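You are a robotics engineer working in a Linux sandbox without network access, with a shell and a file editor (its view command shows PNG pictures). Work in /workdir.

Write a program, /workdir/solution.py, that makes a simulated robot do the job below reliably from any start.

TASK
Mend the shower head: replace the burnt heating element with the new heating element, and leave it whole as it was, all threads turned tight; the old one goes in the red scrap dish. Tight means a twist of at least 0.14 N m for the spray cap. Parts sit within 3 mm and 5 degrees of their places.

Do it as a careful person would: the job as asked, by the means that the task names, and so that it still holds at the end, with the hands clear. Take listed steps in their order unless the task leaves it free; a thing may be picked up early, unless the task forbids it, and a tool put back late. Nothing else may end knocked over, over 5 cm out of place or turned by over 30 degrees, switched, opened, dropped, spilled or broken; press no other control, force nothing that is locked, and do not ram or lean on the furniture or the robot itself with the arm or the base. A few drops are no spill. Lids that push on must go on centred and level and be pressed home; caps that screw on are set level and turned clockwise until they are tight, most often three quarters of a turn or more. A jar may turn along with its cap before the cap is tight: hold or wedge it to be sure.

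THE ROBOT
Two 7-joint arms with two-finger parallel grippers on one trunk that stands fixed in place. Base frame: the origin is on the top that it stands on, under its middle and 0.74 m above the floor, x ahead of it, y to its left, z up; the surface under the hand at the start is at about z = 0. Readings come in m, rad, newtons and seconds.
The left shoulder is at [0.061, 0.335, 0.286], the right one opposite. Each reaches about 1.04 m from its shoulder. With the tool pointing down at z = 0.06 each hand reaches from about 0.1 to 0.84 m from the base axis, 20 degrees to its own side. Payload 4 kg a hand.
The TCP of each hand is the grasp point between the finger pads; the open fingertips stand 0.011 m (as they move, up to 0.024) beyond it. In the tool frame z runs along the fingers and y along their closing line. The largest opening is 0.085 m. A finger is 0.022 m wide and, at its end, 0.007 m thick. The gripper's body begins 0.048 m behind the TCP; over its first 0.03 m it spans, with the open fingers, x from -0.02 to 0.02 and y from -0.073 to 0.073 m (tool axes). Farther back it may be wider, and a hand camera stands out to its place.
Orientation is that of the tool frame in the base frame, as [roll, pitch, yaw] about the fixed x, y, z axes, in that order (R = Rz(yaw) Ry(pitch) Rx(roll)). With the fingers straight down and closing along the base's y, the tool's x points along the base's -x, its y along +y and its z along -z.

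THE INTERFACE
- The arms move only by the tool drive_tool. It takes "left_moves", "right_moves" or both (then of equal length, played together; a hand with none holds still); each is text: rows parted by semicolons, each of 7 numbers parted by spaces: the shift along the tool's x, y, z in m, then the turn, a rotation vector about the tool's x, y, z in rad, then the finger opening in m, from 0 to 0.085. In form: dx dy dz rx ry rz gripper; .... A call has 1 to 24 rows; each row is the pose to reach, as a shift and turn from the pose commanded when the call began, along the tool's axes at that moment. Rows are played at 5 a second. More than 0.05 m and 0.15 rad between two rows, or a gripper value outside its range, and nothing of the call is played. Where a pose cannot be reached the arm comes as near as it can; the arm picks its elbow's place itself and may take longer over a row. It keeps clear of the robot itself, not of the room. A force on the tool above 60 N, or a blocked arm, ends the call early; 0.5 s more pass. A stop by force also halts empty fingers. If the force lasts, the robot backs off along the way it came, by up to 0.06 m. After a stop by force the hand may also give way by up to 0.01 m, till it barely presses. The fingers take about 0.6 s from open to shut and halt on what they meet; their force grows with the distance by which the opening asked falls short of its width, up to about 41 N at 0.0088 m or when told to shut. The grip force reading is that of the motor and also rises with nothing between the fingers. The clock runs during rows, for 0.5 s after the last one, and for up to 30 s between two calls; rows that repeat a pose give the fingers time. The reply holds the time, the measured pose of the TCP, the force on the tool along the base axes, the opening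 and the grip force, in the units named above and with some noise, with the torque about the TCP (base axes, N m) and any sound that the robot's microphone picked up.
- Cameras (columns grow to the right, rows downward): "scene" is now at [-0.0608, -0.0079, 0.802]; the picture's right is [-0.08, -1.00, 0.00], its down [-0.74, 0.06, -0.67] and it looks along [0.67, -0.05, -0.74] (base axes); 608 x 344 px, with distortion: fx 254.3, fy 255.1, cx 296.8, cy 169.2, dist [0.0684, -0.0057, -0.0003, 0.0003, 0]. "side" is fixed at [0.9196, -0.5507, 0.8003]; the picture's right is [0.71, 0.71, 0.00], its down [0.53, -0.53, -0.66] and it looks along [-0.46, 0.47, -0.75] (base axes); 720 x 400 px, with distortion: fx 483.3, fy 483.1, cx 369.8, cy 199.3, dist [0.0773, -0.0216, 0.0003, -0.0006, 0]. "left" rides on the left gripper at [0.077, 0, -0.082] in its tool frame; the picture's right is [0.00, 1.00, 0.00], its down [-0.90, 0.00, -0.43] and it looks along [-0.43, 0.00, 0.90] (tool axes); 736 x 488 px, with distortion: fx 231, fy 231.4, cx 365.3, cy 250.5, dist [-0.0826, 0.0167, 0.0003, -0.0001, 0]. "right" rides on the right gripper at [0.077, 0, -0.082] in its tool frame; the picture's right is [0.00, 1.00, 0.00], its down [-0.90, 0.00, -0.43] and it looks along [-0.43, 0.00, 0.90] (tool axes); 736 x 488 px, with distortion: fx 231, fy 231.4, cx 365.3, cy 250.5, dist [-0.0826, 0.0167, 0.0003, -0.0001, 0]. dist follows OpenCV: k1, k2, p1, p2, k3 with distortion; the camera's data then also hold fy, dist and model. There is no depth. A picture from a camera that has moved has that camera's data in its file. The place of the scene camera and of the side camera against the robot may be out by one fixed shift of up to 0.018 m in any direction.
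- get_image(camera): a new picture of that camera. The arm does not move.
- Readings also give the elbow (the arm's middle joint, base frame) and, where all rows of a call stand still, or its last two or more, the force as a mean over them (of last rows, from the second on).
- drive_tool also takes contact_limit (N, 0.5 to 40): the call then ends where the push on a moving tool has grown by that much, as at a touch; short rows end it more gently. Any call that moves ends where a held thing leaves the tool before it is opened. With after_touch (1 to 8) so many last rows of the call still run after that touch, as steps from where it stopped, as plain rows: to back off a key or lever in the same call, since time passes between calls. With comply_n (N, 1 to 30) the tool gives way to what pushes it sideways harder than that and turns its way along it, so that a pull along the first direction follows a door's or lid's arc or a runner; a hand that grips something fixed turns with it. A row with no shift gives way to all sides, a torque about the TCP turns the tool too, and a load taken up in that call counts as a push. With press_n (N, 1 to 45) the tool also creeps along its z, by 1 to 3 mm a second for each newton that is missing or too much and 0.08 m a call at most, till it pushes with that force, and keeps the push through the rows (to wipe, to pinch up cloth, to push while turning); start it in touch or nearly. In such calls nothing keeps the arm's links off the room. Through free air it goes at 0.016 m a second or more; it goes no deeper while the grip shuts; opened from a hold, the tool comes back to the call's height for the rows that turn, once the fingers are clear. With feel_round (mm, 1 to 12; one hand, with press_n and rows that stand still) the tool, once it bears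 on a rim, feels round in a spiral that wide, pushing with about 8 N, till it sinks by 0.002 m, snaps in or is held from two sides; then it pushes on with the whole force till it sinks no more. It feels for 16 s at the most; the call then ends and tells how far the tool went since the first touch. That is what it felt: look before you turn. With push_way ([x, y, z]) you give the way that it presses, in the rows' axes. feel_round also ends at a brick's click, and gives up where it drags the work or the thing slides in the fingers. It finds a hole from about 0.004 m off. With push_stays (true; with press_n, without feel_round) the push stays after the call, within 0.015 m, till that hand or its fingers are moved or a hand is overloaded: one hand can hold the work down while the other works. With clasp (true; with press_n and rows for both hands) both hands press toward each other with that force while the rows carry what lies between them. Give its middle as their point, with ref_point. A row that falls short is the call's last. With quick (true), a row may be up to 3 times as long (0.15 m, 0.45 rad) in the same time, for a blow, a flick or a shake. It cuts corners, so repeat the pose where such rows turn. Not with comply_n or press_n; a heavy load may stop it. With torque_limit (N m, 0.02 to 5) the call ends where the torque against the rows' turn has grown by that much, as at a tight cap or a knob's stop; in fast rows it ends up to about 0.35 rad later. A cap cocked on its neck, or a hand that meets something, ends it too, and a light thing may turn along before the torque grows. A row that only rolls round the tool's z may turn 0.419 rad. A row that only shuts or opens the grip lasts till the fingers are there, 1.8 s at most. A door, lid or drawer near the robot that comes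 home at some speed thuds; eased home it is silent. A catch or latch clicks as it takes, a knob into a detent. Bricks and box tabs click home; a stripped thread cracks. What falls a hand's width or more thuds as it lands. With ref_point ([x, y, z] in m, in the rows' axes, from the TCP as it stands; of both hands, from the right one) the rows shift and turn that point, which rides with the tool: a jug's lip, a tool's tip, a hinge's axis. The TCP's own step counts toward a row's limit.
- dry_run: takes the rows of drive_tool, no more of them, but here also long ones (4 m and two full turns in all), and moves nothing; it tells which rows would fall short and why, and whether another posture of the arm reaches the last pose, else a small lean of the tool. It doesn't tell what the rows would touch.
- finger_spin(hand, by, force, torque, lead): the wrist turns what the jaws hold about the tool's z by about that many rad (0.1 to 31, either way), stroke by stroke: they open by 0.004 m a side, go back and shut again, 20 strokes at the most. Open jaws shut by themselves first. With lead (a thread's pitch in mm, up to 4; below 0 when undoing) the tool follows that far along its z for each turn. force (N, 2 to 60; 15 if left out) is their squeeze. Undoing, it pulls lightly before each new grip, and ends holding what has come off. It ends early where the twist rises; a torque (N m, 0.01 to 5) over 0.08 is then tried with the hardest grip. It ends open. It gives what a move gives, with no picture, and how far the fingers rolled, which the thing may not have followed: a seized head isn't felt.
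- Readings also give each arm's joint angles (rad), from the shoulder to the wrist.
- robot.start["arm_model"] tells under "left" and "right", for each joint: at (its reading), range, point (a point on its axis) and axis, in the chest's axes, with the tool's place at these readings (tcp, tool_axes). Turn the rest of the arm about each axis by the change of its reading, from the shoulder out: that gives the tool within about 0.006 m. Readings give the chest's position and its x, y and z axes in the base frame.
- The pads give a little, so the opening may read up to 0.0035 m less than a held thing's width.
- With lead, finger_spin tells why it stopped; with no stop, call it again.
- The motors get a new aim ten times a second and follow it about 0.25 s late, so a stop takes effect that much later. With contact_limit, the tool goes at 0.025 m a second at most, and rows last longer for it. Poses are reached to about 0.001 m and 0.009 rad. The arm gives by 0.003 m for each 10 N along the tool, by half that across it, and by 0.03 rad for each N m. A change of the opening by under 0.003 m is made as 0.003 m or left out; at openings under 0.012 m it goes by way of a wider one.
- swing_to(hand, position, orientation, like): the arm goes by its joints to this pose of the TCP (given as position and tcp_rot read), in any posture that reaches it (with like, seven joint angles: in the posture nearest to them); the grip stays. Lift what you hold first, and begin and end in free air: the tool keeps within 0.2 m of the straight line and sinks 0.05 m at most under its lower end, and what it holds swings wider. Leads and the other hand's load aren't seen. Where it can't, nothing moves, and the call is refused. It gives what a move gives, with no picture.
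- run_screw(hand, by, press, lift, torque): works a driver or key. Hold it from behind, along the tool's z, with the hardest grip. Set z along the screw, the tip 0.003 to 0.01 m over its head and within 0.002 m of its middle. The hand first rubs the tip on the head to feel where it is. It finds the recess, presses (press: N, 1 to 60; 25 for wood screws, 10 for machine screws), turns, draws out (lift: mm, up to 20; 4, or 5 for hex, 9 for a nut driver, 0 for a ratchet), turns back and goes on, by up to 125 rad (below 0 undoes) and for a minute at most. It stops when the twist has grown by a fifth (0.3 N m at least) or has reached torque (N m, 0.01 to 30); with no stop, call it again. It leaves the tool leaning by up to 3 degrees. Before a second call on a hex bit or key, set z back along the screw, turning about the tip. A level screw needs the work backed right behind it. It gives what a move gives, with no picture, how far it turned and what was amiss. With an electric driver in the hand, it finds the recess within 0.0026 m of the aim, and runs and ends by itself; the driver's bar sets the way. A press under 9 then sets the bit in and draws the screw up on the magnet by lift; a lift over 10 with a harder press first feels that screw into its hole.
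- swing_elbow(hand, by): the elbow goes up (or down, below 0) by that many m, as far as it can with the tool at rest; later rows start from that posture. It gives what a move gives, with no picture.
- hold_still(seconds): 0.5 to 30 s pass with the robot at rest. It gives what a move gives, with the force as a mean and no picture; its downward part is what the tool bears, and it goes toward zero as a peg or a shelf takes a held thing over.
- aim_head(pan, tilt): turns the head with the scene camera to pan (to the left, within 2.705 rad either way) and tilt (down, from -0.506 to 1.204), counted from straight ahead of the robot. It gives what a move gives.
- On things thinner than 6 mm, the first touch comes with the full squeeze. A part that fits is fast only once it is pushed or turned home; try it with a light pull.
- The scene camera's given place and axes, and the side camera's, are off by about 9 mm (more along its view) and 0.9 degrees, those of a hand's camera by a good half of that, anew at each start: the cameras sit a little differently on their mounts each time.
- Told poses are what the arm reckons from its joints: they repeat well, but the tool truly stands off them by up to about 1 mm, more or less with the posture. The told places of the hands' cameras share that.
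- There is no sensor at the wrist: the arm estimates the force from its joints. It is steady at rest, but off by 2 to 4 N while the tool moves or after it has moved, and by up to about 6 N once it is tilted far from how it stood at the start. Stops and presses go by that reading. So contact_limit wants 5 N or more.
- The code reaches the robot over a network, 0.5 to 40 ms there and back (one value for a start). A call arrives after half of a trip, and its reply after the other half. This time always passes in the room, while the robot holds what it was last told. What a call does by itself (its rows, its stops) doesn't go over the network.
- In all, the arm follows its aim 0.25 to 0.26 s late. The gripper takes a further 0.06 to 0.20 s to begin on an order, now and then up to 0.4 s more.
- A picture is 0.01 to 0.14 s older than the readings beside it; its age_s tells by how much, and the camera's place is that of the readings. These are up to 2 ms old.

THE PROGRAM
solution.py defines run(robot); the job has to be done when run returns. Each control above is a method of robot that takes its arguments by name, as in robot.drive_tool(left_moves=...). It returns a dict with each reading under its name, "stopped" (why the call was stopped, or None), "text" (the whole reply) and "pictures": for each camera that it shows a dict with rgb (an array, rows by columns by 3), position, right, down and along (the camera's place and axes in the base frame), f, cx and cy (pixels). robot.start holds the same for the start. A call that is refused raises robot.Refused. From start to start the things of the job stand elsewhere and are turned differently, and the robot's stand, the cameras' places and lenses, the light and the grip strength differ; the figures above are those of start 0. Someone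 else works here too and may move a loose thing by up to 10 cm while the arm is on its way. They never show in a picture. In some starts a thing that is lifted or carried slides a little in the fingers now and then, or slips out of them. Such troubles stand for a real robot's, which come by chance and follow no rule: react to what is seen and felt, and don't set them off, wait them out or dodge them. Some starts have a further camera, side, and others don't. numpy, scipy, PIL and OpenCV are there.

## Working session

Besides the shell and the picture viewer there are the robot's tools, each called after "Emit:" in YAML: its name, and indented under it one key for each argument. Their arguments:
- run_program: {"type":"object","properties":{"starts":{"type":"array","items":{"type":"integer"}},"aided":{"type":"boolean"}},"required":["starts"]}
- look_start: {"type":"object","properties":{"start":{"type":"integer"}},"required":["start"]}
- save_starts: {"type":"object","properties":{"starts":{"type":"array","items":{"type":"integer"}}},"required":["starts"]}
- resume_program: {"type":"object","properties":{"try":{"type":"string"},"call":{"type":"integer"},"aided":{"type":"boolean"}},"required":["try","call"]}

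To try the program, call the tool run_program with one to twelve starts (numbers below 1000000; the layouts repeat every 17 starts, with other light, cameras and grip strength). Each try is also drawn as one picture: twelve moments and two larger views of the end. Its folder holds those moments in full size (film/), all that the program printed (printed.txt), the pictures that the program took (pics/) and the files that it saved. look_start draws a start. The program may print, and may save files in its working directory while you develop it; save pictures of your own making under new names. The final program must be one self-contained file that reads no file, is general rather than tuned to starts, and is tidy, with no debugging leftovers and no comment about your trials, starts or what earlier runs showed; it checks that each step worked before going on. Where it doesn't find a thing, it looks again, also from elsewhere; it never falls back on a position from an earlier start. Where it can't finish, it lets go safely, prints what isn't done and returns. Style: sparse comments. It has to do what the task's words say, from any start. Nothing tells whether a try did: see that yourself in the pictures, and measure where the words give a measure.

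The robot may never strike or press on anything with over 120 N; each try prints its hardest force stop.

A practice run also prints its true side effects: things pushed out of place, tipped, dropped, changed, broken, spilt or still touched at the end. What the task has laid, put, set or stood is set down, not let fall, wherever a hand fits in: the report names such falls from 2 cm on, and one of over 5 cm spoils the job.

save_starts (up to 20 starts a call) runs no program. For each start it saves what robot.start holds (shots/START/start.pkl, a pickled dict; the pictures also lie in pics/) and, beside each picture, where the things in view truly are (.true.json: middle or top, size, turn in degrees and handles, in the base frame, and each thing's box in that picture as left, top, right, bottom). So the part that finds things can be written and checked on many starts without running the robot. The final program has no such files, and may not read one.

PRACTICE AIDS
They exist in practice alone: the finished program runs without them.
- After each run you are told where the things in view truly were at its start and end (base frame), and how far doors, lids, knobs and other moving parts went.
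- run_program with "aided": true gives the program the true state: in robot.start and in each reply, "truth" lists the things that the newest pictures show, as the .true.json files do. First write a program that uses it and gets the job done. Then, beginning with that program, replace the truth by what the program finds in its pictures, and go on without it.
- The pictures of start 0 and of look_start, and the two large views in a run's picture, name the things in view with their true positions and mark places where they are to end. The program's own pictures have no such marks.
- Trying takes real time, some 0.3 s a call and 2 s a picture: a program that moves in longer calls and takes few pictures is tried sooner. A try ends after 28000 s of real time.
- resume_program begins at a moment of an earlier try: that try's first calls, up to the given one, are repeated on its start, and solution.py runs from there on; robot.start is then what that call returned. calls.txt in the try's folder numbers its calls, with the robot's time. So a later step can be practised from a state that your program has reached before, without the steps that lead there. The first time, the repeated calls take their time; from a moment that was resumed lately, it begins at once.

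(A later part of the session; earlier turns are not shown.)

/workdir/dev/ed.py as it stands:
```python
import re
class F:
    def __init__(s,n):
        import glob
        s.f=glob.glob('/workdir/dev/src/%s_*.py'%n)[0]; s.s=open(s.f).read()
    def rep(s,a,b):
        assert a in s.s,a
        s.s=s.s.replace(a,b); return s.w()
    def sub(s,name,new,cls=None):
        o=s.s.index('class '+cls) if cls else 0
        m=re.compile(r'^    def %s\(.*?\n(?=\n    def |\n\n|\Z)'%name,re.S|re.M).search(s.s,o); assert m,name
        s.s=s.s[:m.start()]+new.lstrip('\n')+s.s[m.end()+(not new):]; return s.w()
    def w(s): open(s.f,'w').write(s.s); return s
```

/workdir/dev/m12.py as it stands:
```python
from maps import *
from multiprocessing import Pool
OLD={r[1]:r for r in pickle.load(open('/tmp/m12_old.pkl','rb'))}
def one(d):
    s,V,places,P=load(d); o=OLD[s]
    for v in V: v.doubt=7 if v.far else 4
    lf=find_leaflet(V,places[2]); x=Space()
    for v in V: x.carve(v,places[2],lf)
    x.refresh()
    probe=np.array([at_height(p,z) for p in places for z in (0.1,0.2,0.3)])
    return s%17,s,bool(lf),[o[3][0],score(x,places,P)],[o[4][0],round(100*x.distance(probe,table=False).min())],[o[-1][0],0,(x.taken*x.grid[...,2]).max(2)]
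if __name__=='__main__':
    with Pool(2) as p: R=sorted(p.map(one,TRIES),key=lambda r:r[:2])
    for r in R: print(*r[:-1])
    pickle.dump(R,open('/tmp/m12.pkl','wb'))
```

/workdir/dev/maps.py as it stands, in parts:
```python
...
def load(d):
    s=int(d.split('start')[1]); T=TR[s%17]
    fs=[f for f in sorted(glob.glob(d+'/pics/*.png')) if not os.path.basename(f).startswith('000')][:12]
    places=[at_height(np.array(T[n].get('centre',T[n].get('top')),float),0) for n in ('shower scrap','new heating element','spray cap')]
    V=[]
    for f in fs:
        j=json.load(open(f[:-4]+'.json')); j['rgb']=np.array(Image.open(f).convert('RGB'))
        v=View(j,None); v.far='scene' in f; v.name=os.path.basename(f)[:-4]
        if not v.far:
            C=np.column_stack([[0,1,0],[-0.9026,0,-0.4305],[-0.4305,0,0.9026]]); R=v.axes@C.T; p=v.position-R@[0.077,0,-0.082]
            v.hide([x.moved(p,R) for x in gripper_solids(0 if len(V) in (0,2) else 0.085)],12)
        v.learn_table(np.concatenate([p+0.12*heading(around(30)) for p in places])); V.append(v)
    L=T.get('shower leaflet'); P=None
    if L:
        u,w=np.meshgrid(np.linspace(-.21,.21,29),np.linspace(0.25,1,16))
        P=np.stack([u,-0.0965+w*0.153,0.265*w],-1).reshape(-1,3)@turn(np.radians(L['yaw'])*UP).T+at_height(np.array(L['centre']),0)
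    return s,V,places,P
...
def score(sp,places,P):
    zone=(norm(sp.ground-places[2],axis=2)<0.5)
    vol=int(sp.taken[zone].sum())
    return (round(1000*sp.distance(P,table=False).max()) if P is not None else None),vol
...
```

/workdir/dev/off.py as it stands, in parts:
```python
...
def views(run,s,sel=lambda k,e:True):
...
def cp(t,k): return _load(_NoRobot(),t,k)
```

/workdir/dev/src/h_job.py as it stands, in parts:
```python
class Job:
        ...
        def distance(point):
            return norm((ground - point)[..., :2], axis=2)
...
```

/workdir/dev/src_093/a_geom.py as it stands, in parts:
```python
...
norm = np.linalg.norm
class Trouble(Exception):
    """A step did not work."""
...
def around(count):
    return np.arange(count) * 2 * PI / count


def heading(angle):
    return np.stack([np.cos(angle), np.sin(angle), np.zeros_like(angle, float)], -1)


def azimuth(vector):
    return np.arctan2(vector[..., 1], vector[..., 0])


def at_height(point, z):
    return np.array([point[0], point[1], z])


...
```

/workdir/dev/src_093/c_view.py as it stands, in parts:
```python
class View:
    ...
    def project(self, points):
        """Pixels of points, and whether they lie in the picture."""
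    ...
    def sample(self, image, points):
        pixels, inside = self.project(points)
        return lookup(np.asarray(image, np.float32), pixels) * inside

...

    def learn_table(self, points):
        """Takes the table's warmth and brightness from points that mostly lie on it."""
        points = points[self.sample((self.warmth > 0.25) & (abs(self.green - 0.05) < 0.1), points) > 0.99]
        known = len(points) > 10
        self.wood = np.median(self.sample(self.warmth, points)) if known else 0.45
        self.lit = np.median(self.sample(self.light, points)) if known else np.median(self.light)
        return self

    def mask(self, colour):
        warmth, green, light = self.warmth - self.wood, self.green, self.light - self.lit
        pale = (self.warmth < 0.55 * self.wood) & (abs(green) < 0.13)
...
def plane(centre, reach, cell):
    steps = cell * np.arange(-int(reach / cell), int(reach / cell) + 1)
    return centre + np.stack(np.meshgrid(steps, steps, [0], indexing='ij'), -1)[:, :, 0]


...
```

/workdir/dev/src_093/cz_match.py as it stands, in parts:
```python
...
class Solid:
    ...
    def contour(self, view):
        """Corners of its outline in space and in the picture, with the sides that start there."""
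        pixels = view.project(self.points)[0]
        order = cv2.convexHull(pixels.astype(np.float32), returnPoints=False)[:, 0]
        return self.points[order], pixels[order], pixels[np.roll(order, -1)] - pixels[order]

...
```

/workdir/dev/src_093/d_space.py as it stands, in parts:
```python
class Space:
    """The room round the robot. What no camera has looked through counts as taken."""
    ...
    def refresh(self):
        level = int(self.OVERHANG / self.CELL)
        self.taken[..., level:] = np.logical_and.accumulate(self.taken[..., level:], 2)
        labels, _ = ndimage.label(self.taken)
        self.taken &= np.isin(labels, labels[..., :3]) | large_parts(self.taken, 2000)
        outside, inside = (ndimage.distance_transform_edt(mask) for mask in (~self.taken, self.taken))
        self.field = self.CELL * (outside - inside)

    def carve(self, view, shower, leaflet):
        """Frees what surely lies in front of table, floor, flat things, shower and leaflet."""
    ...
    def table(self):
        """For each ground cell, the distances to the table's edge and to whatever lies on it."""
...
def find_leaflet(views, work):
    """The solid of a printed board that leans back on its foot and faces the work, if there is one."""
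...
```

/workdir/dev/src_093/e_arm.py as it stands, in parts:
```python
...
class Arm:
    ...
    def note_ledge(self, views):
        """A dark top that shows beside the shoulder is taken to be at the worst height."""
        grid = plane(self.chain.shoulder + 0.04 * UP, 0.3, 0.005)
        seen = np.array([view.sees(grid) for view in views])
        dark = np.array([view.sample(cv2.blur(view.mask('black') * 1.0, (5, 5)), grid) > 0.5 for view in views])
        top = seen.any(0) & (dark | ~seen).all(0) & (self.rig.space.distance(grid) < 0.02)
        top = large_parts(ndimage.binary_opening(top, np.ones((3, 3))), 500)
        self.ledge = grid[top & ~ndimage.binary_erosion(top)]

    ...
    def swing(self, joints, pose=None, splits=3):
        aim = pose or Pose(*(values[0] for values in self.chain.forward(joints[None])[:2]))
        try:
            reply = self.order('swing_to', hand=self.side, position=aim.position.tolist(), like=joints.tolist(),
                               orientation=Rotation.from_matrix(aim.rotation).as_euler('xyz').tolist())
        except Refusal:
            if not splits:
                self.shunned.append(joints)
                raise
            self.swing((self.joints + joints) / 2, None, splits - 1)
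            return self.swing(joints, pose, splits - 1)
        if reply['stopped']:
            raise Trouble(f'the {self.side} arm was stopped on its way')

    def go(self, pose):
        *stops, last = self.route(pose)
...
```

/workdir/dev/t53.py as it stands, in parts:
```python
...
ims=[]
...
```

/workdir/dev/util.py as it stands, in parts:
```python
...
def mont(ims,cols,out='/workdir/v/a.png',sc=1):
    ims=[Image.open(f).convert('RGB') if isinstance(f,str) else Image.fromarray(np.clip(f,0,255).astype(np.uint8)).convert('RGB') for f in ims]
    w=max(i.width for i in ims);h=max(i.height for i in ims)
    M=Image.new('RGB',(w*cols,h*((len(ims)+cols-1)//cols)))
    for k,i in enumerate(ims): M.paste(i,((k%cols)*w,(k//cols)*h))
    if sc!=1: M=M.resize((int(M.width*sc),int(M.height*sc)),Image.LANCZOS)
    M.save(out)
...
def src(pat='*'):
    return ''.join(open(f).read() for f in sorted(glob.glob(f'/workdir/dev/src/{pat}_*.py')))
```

View /workdir/v/a.png

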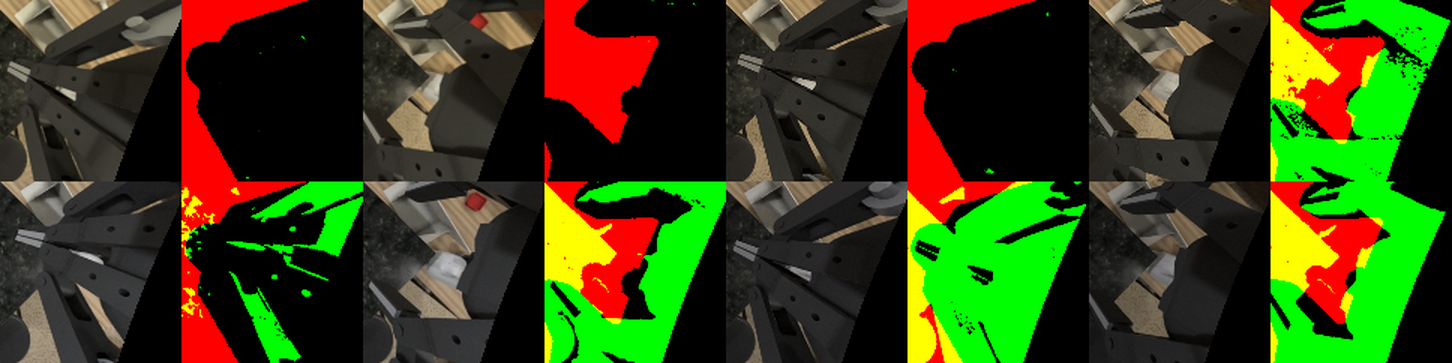

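```bash
cd /workdir/dev && python - <<'EOF'
from ed import *
c=F('c')
c.sub('learn_table','''
    def learn_table(self, points):
        """Takes the table's warmth and brightness from points that mostly lie on it, else from all that looks alike."""
        bright = self.light > np.percentile(self.light, 80) - 0.9
        alike = bright & (self.warmth > 0.25) & (abs(self.green - 0.05) < 0.1) & (self.clear > 0)
        points = points[self.sample(alike, points) > 0.99]
        self.wood, self.lit = (np.median(self.sample(channel, points) if len(points) > 10 else channel[alike | ~alike.any()])
                               for channel in (self.warmth, self.light))
        return self
''')
e=F('e')
e.rep('''        if reply['stopped']:
            raise Trouble(f'the {self.side} arm was stopped on its way')
''','''        if reply['stopped']:
            self.shunned.append(joints)
            raise Trouble(f'the {self.side} arm was stopped on its way')
''')
EOF
cat > m26.py <<'EOF'
from maps import *
from multiprocessing import Pool
J=cp('098_start309',1); SP=[v.spheres for v in views(98,309,lambda k,e:k<20)[:4]]
def one(d):
    try: s,V,places,P=load(d)
    except Exception: return None
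    if len(V)<12: return None
    ref=[(v.wood,v.lit) for v in V[:4]]; o=[]
    for v,sp in zip(V,SP): v.spheres=sp; v.learn_table(plane(np.array([.2,0,0]),.2,.02))
    for a,vs in zip(J.rig.arms,(V[:2],V[2:4])):
        a.note_ledge(vs); o.append(int(1000*norm((a.ledge-a.chain.shoulder)[:,:2],axis=1).min()) if len(a.ledge) else 0)
    return s%17,s,tuple(o),len(J.rig.arms[0].ledge),np.round(abs(np.array([(v.wood,v.lit) for v in V[:4]])-ref).max(0),2)
if __name__=='__main__':
    ds=[d for r in ('064','074','078','082','085','087','093','098') for d in sorted(glob.glob(f'/workdir/runs/{r}_*'))]
    with Pool(2) as p: R=[r for r in p.map(one,ds) if r]
    for l in range(17): print(l,*['%d:%d/%d(%d)'%(r[1],*r[2],r[3]) for r in R if r[0]==l],np.max([r[4] for r in R if r[0]==l],0))
EOF
python m26.py
```

```text
multiprocessing.pool.RemoteTraceback: 
"""
Traceback (most recent call last):
  File "/workdir/dev/m26.py", line 11, in one
    a.note_ledge(vs); o.append(int(1000*norm((a.ledge-a.chain.shoulder)[:,:2],axis=1).min()) if len(a.ledge) else 0)
    ~~~~~~~~~~~~^^^^
  File "solution", line 791, in note_ledge
  File "solution", line 259, in sees
TypeError: 'NoneType' object is not subscriptable
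"""

The above exception was the direct cause of the following exception:

Traceback (most recent call last):
  File "/workdir/dev/m26.py", line 15, in <module>
    with Pool(2) as p: R=[r for r in p.map(one,ds) if r]
                                     ~~~~~^^^^^^^^
TypeError: 'NoneType' object is not subscriptable
```

```bash
cd /workdir/dev && sed -i 's/lambda k,e:k<20/lambda k,e:k<30/' m26.py && python m26.py 2>&1 | tail -20
```

```text
0 204:0/0(0) 221:0/0(0) 272:0/0(0) 306:0/0(0) [0.09 0.45]
1 205:0/0(0) 222:0/0(0) 273:0/0(0) 290:0/0(0) 307:0/0(0) [0.02 0.1 ]
2 206:90/0(304) 223:85/0(308) 240:98/0(296) 274:98/0(306) 291:89/0(306) 308:91/0(289) [0.12 0.16]
3 207:85/0(299) 224:75/0(316) 241:85/0(288) 258:87/0(294) 275:87/0(289) 292:90/0(308) 309:98/0(294) [0.12 0.19]
4 208:0/0(0) 225:0/0(0) 242:0/0(0) 276:0/0(0) 293:0/0(0) 310:0/0(0) [0.06 0.67]
5 209:86/0(300) 226:98/0(285) 260:83/0(288) 277:91/0(279) 294:90/0(302) 311:83/0(306) [0.13 0.25]
6 210:0/0(0) 227:0/0(0) 244:0/0(0) 261:0/0(0) 278:0/0(0) 295:0/0(0) 312:0/0(0) [0.09 0.64]
7 211:0/0(0) 228:0/0(0) 262:0/0(0) 279:0/0(0) 296:0/0(0) 313:0/0(0) [0.13 0.1 ]
8 212:0/0(0) 229:0/0(0) 263:0/0(0) 280:0/0(0) 297:0/0(0) 314:0/0(0) [0.1  0.66]
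9 213:0/0(0) 230:18/0(157) 264:0/0(0) 281:0/0(0) 298:0/0(0) 315:0/0(0) [0.14 0.45]
10 214:0/0(0) 231:0/0(0) 265:0/0(0) 299:0/0(0) 316:0/0(0) [0.08 0.34]
11 215:0/0(0) 232:0/0(0) 266:0/0(0) 300:0/0(0) [0.09 0.39]
12 216:0/0(0) 233:0/0(0) 267:0/0(0) 284:0/0(0) 301:0/0(0) [0.09 0.42]
13 217:72/0(324) 268:90/0(307) 302:90/0(308) [0.1  0.22]
14 218:83/0(319) 269:96/0(308) 286:83/0(326) 303:76/0(313) [0.12 0.19]
15 219:0/0(0) 270:0/0(0) 304:0/0(0) [0.1  0.12]
16 220:0/0(0) 237:0/0(0) 271:0/0(0) 305:0/0(0) [0.11 0.54]
```

```bash
cd /workdir/dev && cat > m27.py <<'EOF'
from m26 import *
s,V,places,P=load('/workdir/runs/078_start230'); ims=[]
for v,sp in zip(V,SP): v.spheres=sp; v.learn_table(plane(np.array([.2,0,0]),.2,.02)); print(v.wood,v.lit)
a=J.rig.arms[0]; a.note_ledge(V[:2])
for v in V[:2]:
    im=v.rgb.copy()
    for q in v.project(a.ledge)[0]: cv2.circle(im,tuple(q.astype(int).tolist()),1,(0,255,255),-1)
    ims.append(im)
mont(ims,2,sc=.8)
EOF
python m27.py
```

```text
0.3919947 4.7506742
0.4562309 5.048779
0.38790083 4.890197
0.45291674 5.0684953
```

View /workdir/v/a.png

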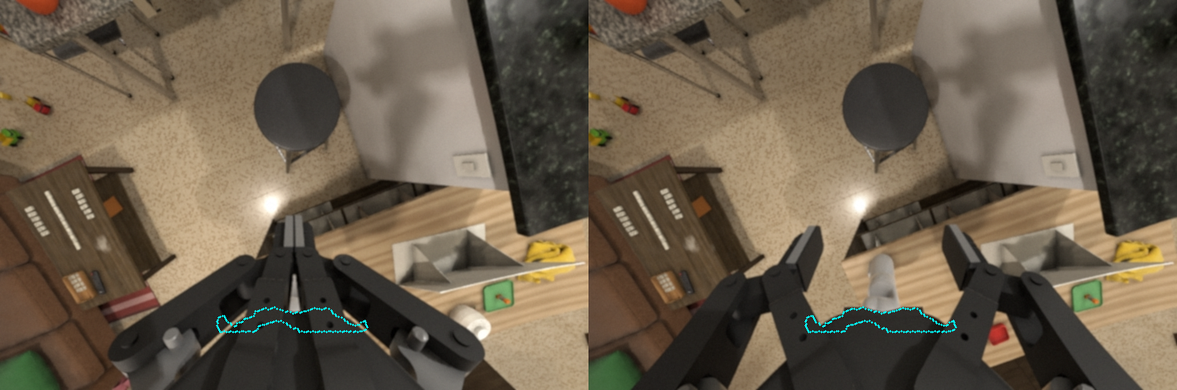

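```bash
cd /workdir/dev && python - <<'EOF'
from ed import *
e=F('e')
e.rep('''        """A dark top that shows beside the shoulder is taken to be at the worst height."""
''','''        """A dark top that shows between the resting hand and its shoulder is taken to be at the worst height."""
''')
e.rep('''        top = seen.any(0) & (dark | ~seen).all(0) & (self.rig.space.distance(grid) < 0.02)
''','''        out = (grid - self.chain.shoulder) @ heading(azimuth(self.position - self.chain.shoulder))
        top = seen.any(0) & (dark | ~seen).all(0) & (out > 0.04) & (self.rig.space.distance(grid) < 0.02)
''')
c=F('c')
c.sub('learn_table','''
    def learn_table(self, points):
        """Takes the table's warmth and brightness from points that mostly lie on it, else from what looks alike."""
        bright = (self.light > np.percentile(self.light, 80) - 0.9) & (self.clear > 0)
        alike = bright & (self.warmth > 0.25) & (abs(self.green - 0.05) < 0.1)
        points = points[self.sample(alike, points) > 0.99]
        self.wood, self.lit = (np.median(self.sample(channel, points) if len(points) > 10 else [usual, *channel[alike]])
                               for channel, usual in ((self.warmth, 0.45), (self.light, 5)))
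        return self
''')
EOF
sed -i 's/else \[usual, \*channel\[alike\]\])/else np.r_[usual, channel[alike]])/; s/self.sample(channel, points) if len(points) > 10 else np.r_\[usual, channel\[alike\]\]/self.sample(image, points) if len(points) > 10 else np.r_[usual, image[alike]]/; s/for channel, usual in/for image, usual in/' src/c_view.py; awk 'length>120' src/*.py; python m26.py 2>&1 | cut -c1-150 | grep -E "^(2|3|5|9|13|14) "; cat m12.py | tail -12
```

```text
2 206:90/0(304) 223:85/0(308) 240:98/0(296) 274:98/0(306) 291:89/0(306) 308:91/0(289) [0.12 0.16]
3 207:85/0(299) 224:75/0(316) 241:85/0(288) 258:87/0(294) 275:87/0(289) 292:90/0(308) 309:98/0(294) [0.12 0.19]
5 209:86/0(300) 226:98/0(285) 260:83/0(288) 277:91/0(279) 294:90/0(302) 311:83/0(306) [0.13 0.25]
9 213:0/0(0) 230:0/0(0) 264:0/0(0) 281:0/0(0) 298:0/0(0) 315:0/0(0) [0.14 0.45]
13 217:72/0(324) 268:90/0(307) 302:90/0(308) [0.1  0.22]
14 218:83/0(319) 269:96/0(308) 286:83/0(326) 303:76/0(313) [0.12 0.19]
def one(d):
    s,V,places,P=load(d); o=OLD[s]
    for v in V: v.doubt=7 if v.far else 4
    lf=find_leaflet(V,places[2]); x=Space()
    for v in V: x.carve(v,places[2],lf)
    x.refresh()
    probe=np.array([at_height(p,z) for p in places for z in (0.1,0.2,0.3)])
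    return s%17,s,bool(lf),[o[3][0],score(x,places,P)],[o[4][0],round(100*x.distance(probe,table=False).min())],[o[-1][0],0,(x.taken*x.grid[...,2]).max(2)]
if __name__=='__main__':
    with Pool(2) as p: R=sorted(p.map(one,TRIES),key=lambda r:r[:2])
    for r in R: print(*r[:-1])
    pickle.dump(R,open('/tmp/m12.pkl','wb'))
```

```bash
cd /workdir/dev && grep -l -E "leant|hardest press" ../runs/0[4-9]*/printed.txt; sed -n 189p ../runs/098_start309/calls.txt; sed -i "s#f'/workdir/dev/src/{pat}_\*.py'#f'/workdir/dev/{__import__(\"os\").environ.get(\"SRC\",\"src\")}/{pat}_*.py'#" util.py && cat > m28.py <<'EOF'
from maps import *
from multiprocessing import Pool
import sys
def one(d):
    s,V,places,P=load(d)
    for v in V: v.doubt=7 if v.far else 4; v.spheres=(np.zeros((0,3)),np.zeros(0))
    lf=find_leaflet(V,places[2]); x=Space()
    for v in V: x.carve(v,places[2],lf)
    x.refresh()
    probe=np.array([at_height(p,z) for p in places for z in (0.1,0.2,0.3)])
    class T: 
        def __init__(s,p): s.position=p
    x.things=[T(p) for p in places]; edge,bare=x.table()
    return s%17,s,bool(lf),*score(x,places,P),round(100*x.distance(probe,table=False).min()),int((edge>0).sum()),int((np.minimum(edge,bare)>0.04).sum())
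if __name__=='__main__':
    ds=[d for r in ('078','082','085','093','098') for d in sorted(glob.glob(f'/workdir/runs/{r}_*'))]
    with Pool(2) as p: R=sorted(p.map(one,ds),key=lambda r:r[:2])
    pickle.dump(R,open(sys.argv[1],'wb'))
EOF
SRC=src_093 python m28.py /tmp/old.pkl; python m28.py /tmp/new.pkl; python - <<'EOF'
import pickle
A,B=(pickle.load(open(f'/tmp/{n}.pkl','rb')) for n in ('old','new'))
print('worst miss',max(a[3] or 0 for a in A),max(b[3] or 0 for b in B))
for a,b in zip(A,B):
    if a[2]!=b[2] or abs((a[3] or 0)-(b[3] or 0))>6 or abs(a[4]/b[4]-1)>.1 or abs(a[5]-b[5])>2 or abs(a[6]/b[6]-1)>.05 or abs(a[7]/b[7]-1)>.07 or (b[3] or 0)>17: print(a,b[2:])
EOF
```

```text
../runs/059_start191/printed.txt
../runs/061_start191/printed.txt
../runs/098_start309/printed.txt
189 338.0 s swing_tomultiprocessing.pool.RemoteTraceback: 
"""
Traceback (most recent call last):
  File "/workdir/dev/m28.py", line 14, in one
    return s%17,s,bool(lf),*score(x,places,P),round(100*x.distance(probe,table=False).min()),int((edge>0).sum()),int((np.minimum(edge,bare)>0.04).sum())
                            ~~~~~^^^^^^^^^^^^
  File "/workdir/dev/maps.py", line 29, in score
    return (round(1000*sp.distance(P,table=False).max()) if P is not None else None),vol
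                       ~~~~~~~~~~~^^^^^^^^^^^^^^^
  File "solution", line 547, in distance
AttributeError: 'T' object has no attribute 'pillars'
"""

The above exception was the direct cause of the following exception:

Traceback (most recent call last):
  File "/workdir/dev/m28.py", line 17, in <module>
    with Pool(2) as p: R=sorted(p.map(one,ds),key=lambda r:r[:2])
                                ~~~~~^^^^^^^^
AttributeError: 'T' object has no attribute 'pillars'
multiprocessing.pool.RemoteTraceback: 
"""
Traceback (most recent call last):
  File "/workdir/dev/m28.py", line 14, in one
    return s%17,s,bool(lf),*score(x,places,P),round(100*x.distance(probe,table=False).min()),int((edge>0).sum()),int((np.minimum(edge,bare)>0.04).sum())
                            ~~~~~^^^^^^^^^^^^
  File "/workdir/dev/maps.py", line 29, in score
    return (round(1000*sp.distance(P,table=False).max()) if P is not None else None),vol
                       ~~~~~~~~~~~^^^^^^^^^^^^^^^
  File "solution", line 548, in distance
AttributeError: 'T' object has no attribute 'pillars'
"""

The above exception was the direct cause of the following exception:

Traceback (most recent call last):
  File "/workdir/dev/m28.py", line 17, in <module>
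    with Pool(2) as p: R=sorted(p.map(one,ds),key=lambda r:r[:2])
                                ~~~~~^^^^^^^^
AttributeError: 'T' object has no attribute 'pillars'
Traceback (most recent call last):
  File "<stdin>", line 2, in <module>
  File "<stdin>", line 2, in <genexpr>
FileNotFoundError: [Errno 2] No such file or directory: '/tmp/old.pkl'
```

```bash
cd /workdir/dev && sed -i 's/        def __init__(s,p): s.position=p/        def __init__(s,p): s.position=p; s.pillars=list/' m28.py && SRC=src_093 python m28.py /tmp/old.pkl 2>&1 | tail -3; python m28.py /tmp/new.pkl 2>&1 | tail -3; cat > m28c.py <<'EOF'
import pickle
A,B=(pickle.load(open(f'/tmp/{n}.pkl','rb')) for n in ('old','new'))
print('worst miss',max(a[3] or 0 for a in A),max(b[3] or 0 for b in B))
for a,b in zip(A,B):
    if a[2]!=b[2] or abs((a[3] or 0)-(b[3] or 0))>6 or abs(a[4]/b[4]-1)>.1 or abs(a[5]-b[5])>2 or abs(a[6]/b[6]-1)>.05 or abs(a[7]/b[7]-1)>.07 or (b[3] or 0)>17: print(a,b[2:])
EOF
python m28c.py
```

```text
worst miss 24 45
(8, 297, True, 24, 11718, 13, 4382, 2669) (True, 45, 7564, 13, 4405, 2605)
(8, 314, True, -6, 2612, 23, 4508, 2646) (True, -6, 3573, 14, 4526, 2655)
(11, 300, True, 4, 6348, 22, 4752, 2934) (True, 4, 6294, 17, 4752, 2940)
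(16, 237, True, 5, 8120, 13, 3505, 1872) (True, 5, 8106, 13, 4803, 2620)
```

```bash
cd /workdir/dev && python - <<'EOF'
import pickle
B=pickle.load(open('/tmp/new.pkl','rb'))
for l in range(17): print(l,*['%d:%s/%d/%d'%(b[1],b[3],b[4]//100,b[6]) for b in B if b[0]==l])
EOF
cat > m29.py <<'EOF'
from maps import *
import sys
s,V,places,P=load(glob.glob('/workdir/runs/'+sys.argv[1])[0]); ims=[]
for v in V: v.doubt=7 if v.far else 4; v.spheres=(np.zeros((0,3)),np.zeros(0))
lf=find_leaflet(V,places[2])
for v in V:
    x=Space(); x.carve(v,places[2],lf); x.refresh(); d=x.distance(P,table=False)
    print(v.name,'%.2f %.2f'%(v.wood,v.lit),round(1000*d.max()),end=' | ')
    im=v.rgb.copy(); im[v.mask('backdrop')]*=[1,1,.3]
    for q in v.project(P[d>0])[0]: cv2.circle(im,tuple(q.astype(int).tolist()),1,(255,0,0),-1)
    if v.project(lf.points)[1].any(): cv2.polylines(im,[lf.contour(v)[1].astype(np.int32)],True,(0,255,255))
    ims.append((d.max(),len(ims),im))
mont([i[2] for i in sorted(ims)[::-1][:4]],2)
EOF
python m29.py 093_start297
```

```text
0 272:-4/59/4295 306:-2/67/4311
1 273:None/102/3778 307:None/85/4985
2 240:-6/46/3976 274:-3/45/2782 308:1/46/4494
3 241:-8/49/3125 258:-9/47/4506 275:0/48/3966 309:1/48/4113
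4 242:-2/39/3419 276:-6/41/3384 293:10/41/4722 310:-10/80/3624
5 260:-5/53/4517 277:-6/53/2866 294:-15/54/4219 311:-3/68/4055
6 244:5/54/4410 261:5/139/4232 278:-4/57/4390 295:2/55/4453 312:5/53/4473
7 228:None/49/3617 262:None/50/4781 279:None/51/3817 296:None/56/4974 313:None/49/4876
8 229:-1/20/4398 263:-1/19/4244 280:-3/19/4535 297:45/75/4405 314:-6/35/4526
9 230:6/54/3476 264:-1/60/4713 281:0/54/3635 298:-6/106/3741 315:-1/56/4077
10 231:4/59/3339 265:3/59/3396 299:-1/59/3354 316:13/52/3548
11 232:9/54/4660 266:-4/57/4610 300:4/62/4752
12 233:10/55/4413 267:8/59/4528 284:4/57/4445 301:4/65/4600
13 268:-7/57/4054 302:-7/57/2840
14 269:5/77/4111 286:-9/81/4044 303:-9/80/4229
15 270:None/161/4911 304:None/95/4963
16 237:5/81/4803 271:5/75/3602 305:3/84/5087
016_left 0.28 5.04 23 | 018_left 0.32 4.58 14 | 020_right 0.28 4.45 -15 | 023_right 0.28 4.53 -50 | 025_scene 0.31 4.93 42 | 027_scene 0.32 4.88 45 | 029_scene 0.32 4.91 44 | 035_left 0.30 5.05 -52 | 038_left 0.30 5.04 -30 | 048_right 0.27 5.03 16 | 051_right 0.26 4.90 -26 | 053_right 0.26 5.11 -29 | 
```

View /workdir/v/a.png

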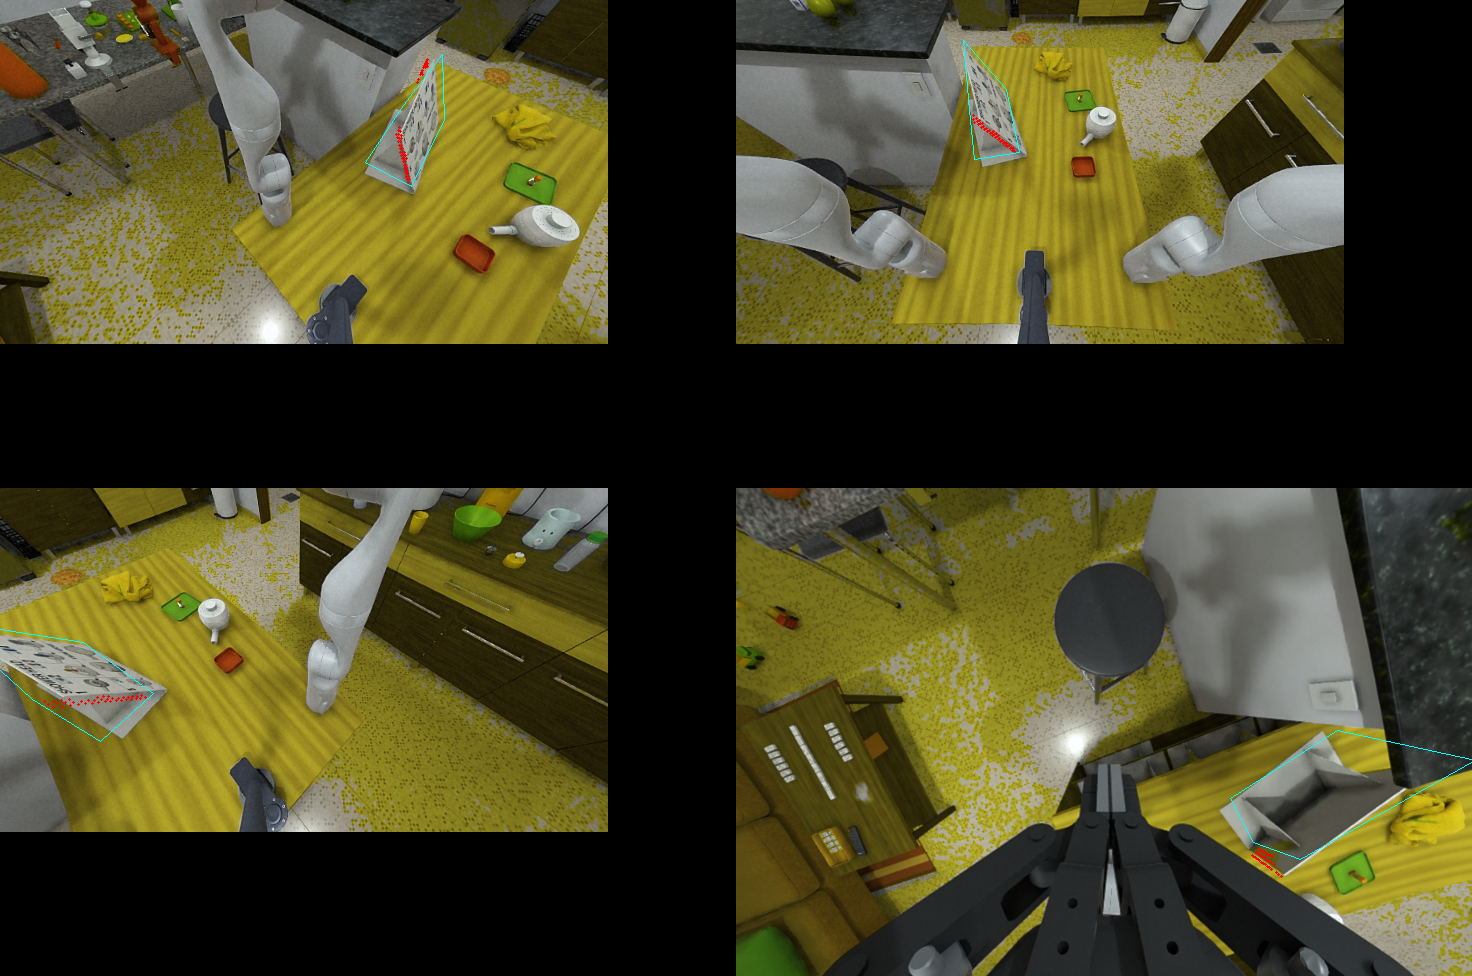

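```bash
cd /workdir/dev && cat > m30.py <<'EOF'
from maps import *
from multiprocessing import Pool
def one(d):
    try: s,V,places,P=load(d)
    except Exception: return None
    if len(V)<12: return None
    o=[]
    for v in (V[6],V[7],V[10]):
        ring=np.concatenate([p+0.12*heading(around(30)) for p in places]); ring=ring[v.sample(v.clear,ring)>.99]
        cap=at_height(places[2],.094)+0.035*heading(around(12)); cap=cap[v.sample(v.clear,cap)>.99]
        Q=P[v.sample(v.clear,P)>.99] if P is not None else []
        if len(cap)>6: w=np.percentile(v.sample(v.warmth,ring),60); o.append((round(float(w),2),round(float(w-np.median(v.sample(v.warmth,cap))),2),round(float(w-np.median(v.sample(v.warmth,Q))),2) if len(Q) else np.nan,d.split('/')[-1],v.name[4:]))
    return o
if __name__=='__main__':
    ds=[d for r in ('064','074','078','082','085','087','093','098') for d in sorted(glob.glob(f'/workdir/runs/{r}_*'))]
    with Pool(2) as p: R=sorted(sum([r for r in p.map(one,ds) if r],[]))
    X=np.array([r[:3] for r in R]); print(len(R)); print(np.nanpercentile(X,[1,5,50,95,99],axis=0).T)
    for r in R[:10]+R[-6:]: print(*r)
EOF
python m30.py
```

```text
219
[[0.2618 0.31   0.43   0.55   0.62  ]
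 [0.28   0.31   0.34   0.361  0.4182]
 [0.17   0.21   0.27   0.2915 0.3443]]
0.24 0.31 0.26 093_start297 right
0.26 0.3 0.25 093_start298 scene
0.26 0.31 0.25 093_start298 right
0.27 0.33 0.27 082_start261 scene
0.28 0.31 0.24 098_start310 left
0.29 0.32 0.26 082_start261 left
0.3 0.3 0.17 074_start221 left
0.3 0.32 0.26 093_start297 left
0.31 0.31 nan 082_start270 left
0.31 0.32 0.26 082_start261 right
0.58 0.36 0.28 093_start303 scene
0.59 0.37 nan 082_start262 scene
0.62 0.35 0.29 082_start265 scene
0.62 0.35 0.3 064_start212 left
0.64 0.35 0.28 074_start218 right
0.64 0.37 0.29 064_start208 scene
```

```bash
cd /workdir/dev && ls src && wc -l src/* && grep -n "def learn_table" -A48 src/c_view.py src/d_space.py | head -120
```

```text
a_geom.py
b_chain.py
c_view.py
cz_match.py
d_space.py
e_arm.py
f_things.py
h_job.py
   80 src/a_geom.py
  115 src/b_chain.py
  141 src/c_view.py
  145 src/cz_match.py
   99 src/d_space.py
  341 src/e_arm.py
  351 src/f_things.py
  702 src/h_job.py
 1974 total
src/c_view.py:74:    def learn_table(self, points):
src/c_view.py-75-        """Takes the table's warmth and brightness from points that mostly lie on it, else from what looks alike."""
src/c_view.py-76-        bright = (self.light > np.percentile(self.light, 80) - 0.9) & (self.clear > 0)
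src/c_view.py-77-        alike = bright & (self.warmth > 0.25) & (abs(self.green - 0.05) < 0.1)
src/c_view.py-78-        points = points[self.sample(alike, points) > 0.99]
src/c_view.py-79-        self.wood, self.lit = (np.median(self.sample(image, points) if len(points) > 10 else np.r_[usual, image[alike]])
src/c_view.py-80-                               for image, usual in ((self.warmth, 0.45), (self.light, 5)))
src/c_view.py-81-        return self
src/c_view.py-82-
src/c_view.py-83-    def mask(self, colour):
src/c_view.py-84-        warmth, green, light = self.warmth - self.wood, self.green, self.light - self.lit
src/c_view.py-85-        pale = (self.warmth < 0.55 * self.wood) & (abs(green) < 0.13)
src/c_view.py-86-        return {'red': lambda: (green < -0.2) & (warmth > 0),
src/c_view.py-87-                'green': lambda: (green > 0.22) & (warmth < 0),
src/c_view.py-88-                'white': lambda: pale & (light > -0.35) & (warmth > -0.48),
src/c_view.py-89-                'blue': lambda: (warmth < -0.85) & (green < 0.22),
src/c_view.py-90-                'orange': lambda: (warmth > 0.5) & (green > -0.2) & (self.red > 0.3),
src/c_view.py-91-                'black': lambda: (warmth < -0.15) & (light < -0.55),
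src/c_view.py-92-                'bright': lambda: light > -0.6,
src/c_view.py-93-                'wood': lambda: (self.warmth > 0.68 * self.wood) & (warmth < 0.22) & (abs(green - 0.05) < 0.1),
src/c_view.py-94-                'backdrop': lambda: (self.warmth > 0.68 * self.wood) | (green > 0.13)}[colour]()
src/c_view.py-95-
src/c_view.py-96-    @cached_property
src/c_view.py-97-    def print_marks(self):
src/c_view.py-98-        """Up to 1 on pale paper with print, and -1 on the table or the floor."""
src/c_view.py-99-        backdrop, bright = self.mask('backdrop'), self.mask('bright') * self.clear
src/c_view.py-100-        ink = bright * ~backdrop * (cv2.morphologyEx(self.light, cv2.MORPH_BLACKHAT, np.ones((9, 9))) > 0.06)
src/c_view.py-101-        return cv2.blur(bright * np.where(backdrop, -1, 4 * cv2.blur(ink, (25, 25))).clip(-1, 1), (5, 5))
src/c_view.py-102-
src/c_view.py-103-    def spots(self, colour, radius, near, within):
src/c_view.py-104-        """How well each place at the height of `near` fits a round patch of a colour."""
src/c_view.py-105-        cell = max(radius / 8, 0.002)
src/c_view.py-106-        grid = plane(near, within + 2 * radius, cell)
src/c_view.py-107-        patch = self.sample(self.mask(colour), grid)
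src/c_view.py-108-        patch[patch > 0] *= self.sees(grid[patch > 0])
src/c_view.py-109-        r = norm(plane(np.zeros(3), 2 * radius, cell), axis=2) / radius
src/c_view.py-110-        inner, outer = r < 1, (r > 1.5) & (r < 1.9)
src/c_view.py-111-        score = cv2.filter2D(patch, -1, inner / inner.sum() - outer / outer.sum())
src/c_view.py-112-        nearness = np.interp(norm(grid - near, axis=2), [0, within], [1, 0.4], right=0)
src/c_view.py-113-        return grid, ndimage.gaussian_filter(score, 2) * nearness
src/c_view.py-114-
src/c_view.py-115-    def circles(self, channel, edges, near, within):
src/c_view.py-116-        """How well each place at the height of `near` fits the middle of edges (radius, contrast)."""
src/c_view.py-117-        grid, offsets = plane(near, within + 0.06, 0.0015), plane(np.zeros(3), 0.06, 0.0015)
src/c_view.py-118-        slopes = np.gradient(ndimage.gaussian_filter(self.sample(getattr(self, channel), grid), 0.7))
src/c_view.py-119-        slopes /= np.hypot(*slopes) + 0.02
src/c_view.py-120-        r = norm(offsets, axis=2) + 1e-9
src/c_view.py-121-        rings = sum(-np.sign(contrast) * np.exp(-((r - radius) / 0.0015) ** 2) for radius, contrast in edges)
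src/c_view.py-122-        score = sum(cv2.filter2D(slopes[k], -1, rings * offsets[..., k] / r) for k in (0, 1)) / abs(rings).sum()
```

```bash
cd /workdir/dev && cat m28.py m28c.py; grep -n "wood\|warmth" src/*.py
```

```text
from maps import *
from multiprocessing import Pool
import sys
def one(d):
    s,V,places,P=load(d)
    for v in V: v.doubt=7 if v.far else 4; v.spheres=(np.zeros((0,3)),np.zeros(0))
    lf=find_leaflet(V,places[2]); x=Space()
    for v in V: x.carve(v,places[2],lf)
    x.refresh()
    probe=np.array([at_height(p,z) for p in places for z in (0.1,0.2,0.3)])
    class T: 
        def __init__(s,p): s.position=p; s.pillars=list
    x.things=[T(p) for p in places]; edge,bare=x.table()
    return s%17,s,bool(lf),*score(x,places,P),round(100*x.distance(probe,table=False).min()),int((edge>0).sum()),int((np.minimum(edge,bare)>0.04).sum())
if __name__=='__main__':
    ds=[d for r in ('078','082','085','093','098') for d in sorted(glob.glob(f'/workdir/runs/{r}_*'))]
    with Pool(2) as p: R=sorted(p.map(one,ds),key=lambda r:r[:2])
    pickle.dump(R,open(sys.argv[1],'wb'))
import pickle
A,B=(pickle.load(open(f'/tmp/{n}.pkl','rb')) for n in ('old','new'))
print('worst miss',max(a[3] or 0 for a in A),max(b[3] or 0 for b in B))
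for a,b in zip(A,B):
    if a[2]!=b[2] or abs((a[3] or 0)-(b[3] or 0))>6 or abs(a[4]/b[4]-1)>.1 or abs(a[5]-b[5])>2 or abs(a[6]/b[6]-1)>.05 or abs(a[7]/b[7]-1)>.07 or (b[3] or 0)>17: print(a,b[2:])
src/c_view.py:7:        self.warmth, self.green, self.light = red - blue, green - (red + blue) / 2, (red + green + blue) / 3
src/c_view.py:75:        """Takes the table's warmth and brightness from points that mostly lie on it, else from what looks alike."""
src/c_view.py:77:        alike = bright & (self.warmth > 0.25) & (abs(self.green - 0.05) < 0.1)
src/c_view.py:79:        self.wood, self.lit = (np.median(self.sample(image, points) if len(points) > 10 else np.r_[usual, image[alike]])
src/c_view.py:80:                               for image, usual in ((self.warmth, 0.45), (self.light, 5)))
src/c_view.py:84:        warmth, green, light = self.warmth - self.wood, self.green, self.light - self.lit
src/c_view.py:85:        pale = (self.warmth < 0.55 * self.wood) & (abs(green) < 0.13)
src/c_view.py:86:        return {'red': lambda: (green < -0.2) & (warmth > 0),
src/c_view.py:87:                'green': lambda: (green > 0.22) & (warmth < 0),
src/c_view.py:88:                'white': lambda: pale & (light > -0.35) & (warmth > -0.48),
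src/c_view.py:89:                'blue': lambda: (warmth < -0.85) & (green < 0.22),
src/c_view.py:90:                'orange': lambda: (warmth > 0.5) & (green > -0.2) & (self.red > 0.3),
src/c_view.py:91:                'black': lambda: (warmth < -0.15) & (light < -0.55),
src/c_view.py:93:                'wood': lambda: (self.warmth > 0.68 * self.wood) & (warmth < 0.22) & (abs(green - 0.05) < 0.1),
src/c_view.py:94:                'backdrop': lambda: (self.warmth > 0.68 * self.wood) | (green > 0.13)}[colour]()
src/d_space.py:11:        self.wood, self.plain = np.zeros((2, *self.SHAPE[:2]))
src/d_space.py:39:        wood = view.sample(view.mask('wood') * backdrop * view.clear, self.ground) > 0.99
src/d_space.py:40:        if wood.any():
src/d_space.py:41:            self.wood += wood
src/d_space.py:42:            self.plain += wood & (speckle < np.sqrt(np.percentile(speckle[wood], [10, 80]).prod()).clip(0.011, 0.016))
src/d_space.py:51:        plain = ndimage.binary_opening(self.plain > 0.55 * self.wood, iterations=2)
src/d_space.py:58:        return [self.CELL * ndimage.distance_transform_edt(m) for m in (top, self.wood > 0)]
src/f_things.py:177:        self.inside = [Solid(cylinder(0.0597, 0), 'warmth', -0.1, flat=True),
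src/f_things.py:236:        solids = [Solid(plate, 'warmth', -0.15, flat=True), Solid(plate, 'light', (0.1, -0.1), flat=True), Solid(knob)]
src/f_things.py:240:        return view.circles('warmth', [(self.radius, -1)], near + 0.002 * UP, within)
src/f_things.py:246:        solids = [Solid(cup, 'warmth', -0.4), Solid(peg, 'warmth', -0.4)]
src/f_things.py:286:        self.leads = [Solid(pipe, 'warmth', -0.1), *wires]
src/h_job.py:12:        self.new = Element('new element', 'orange', 'warmth', 0.4)
src/h_job.py:61:        self.space.wood[norm(self.space.ground - body.position, axis=2) < 0.125] += 0.01
src/h_job.py:277:            self.space.wood[norm(self.space.ground - part.position, axis=2) < part.radius + 0.02] = 0
```

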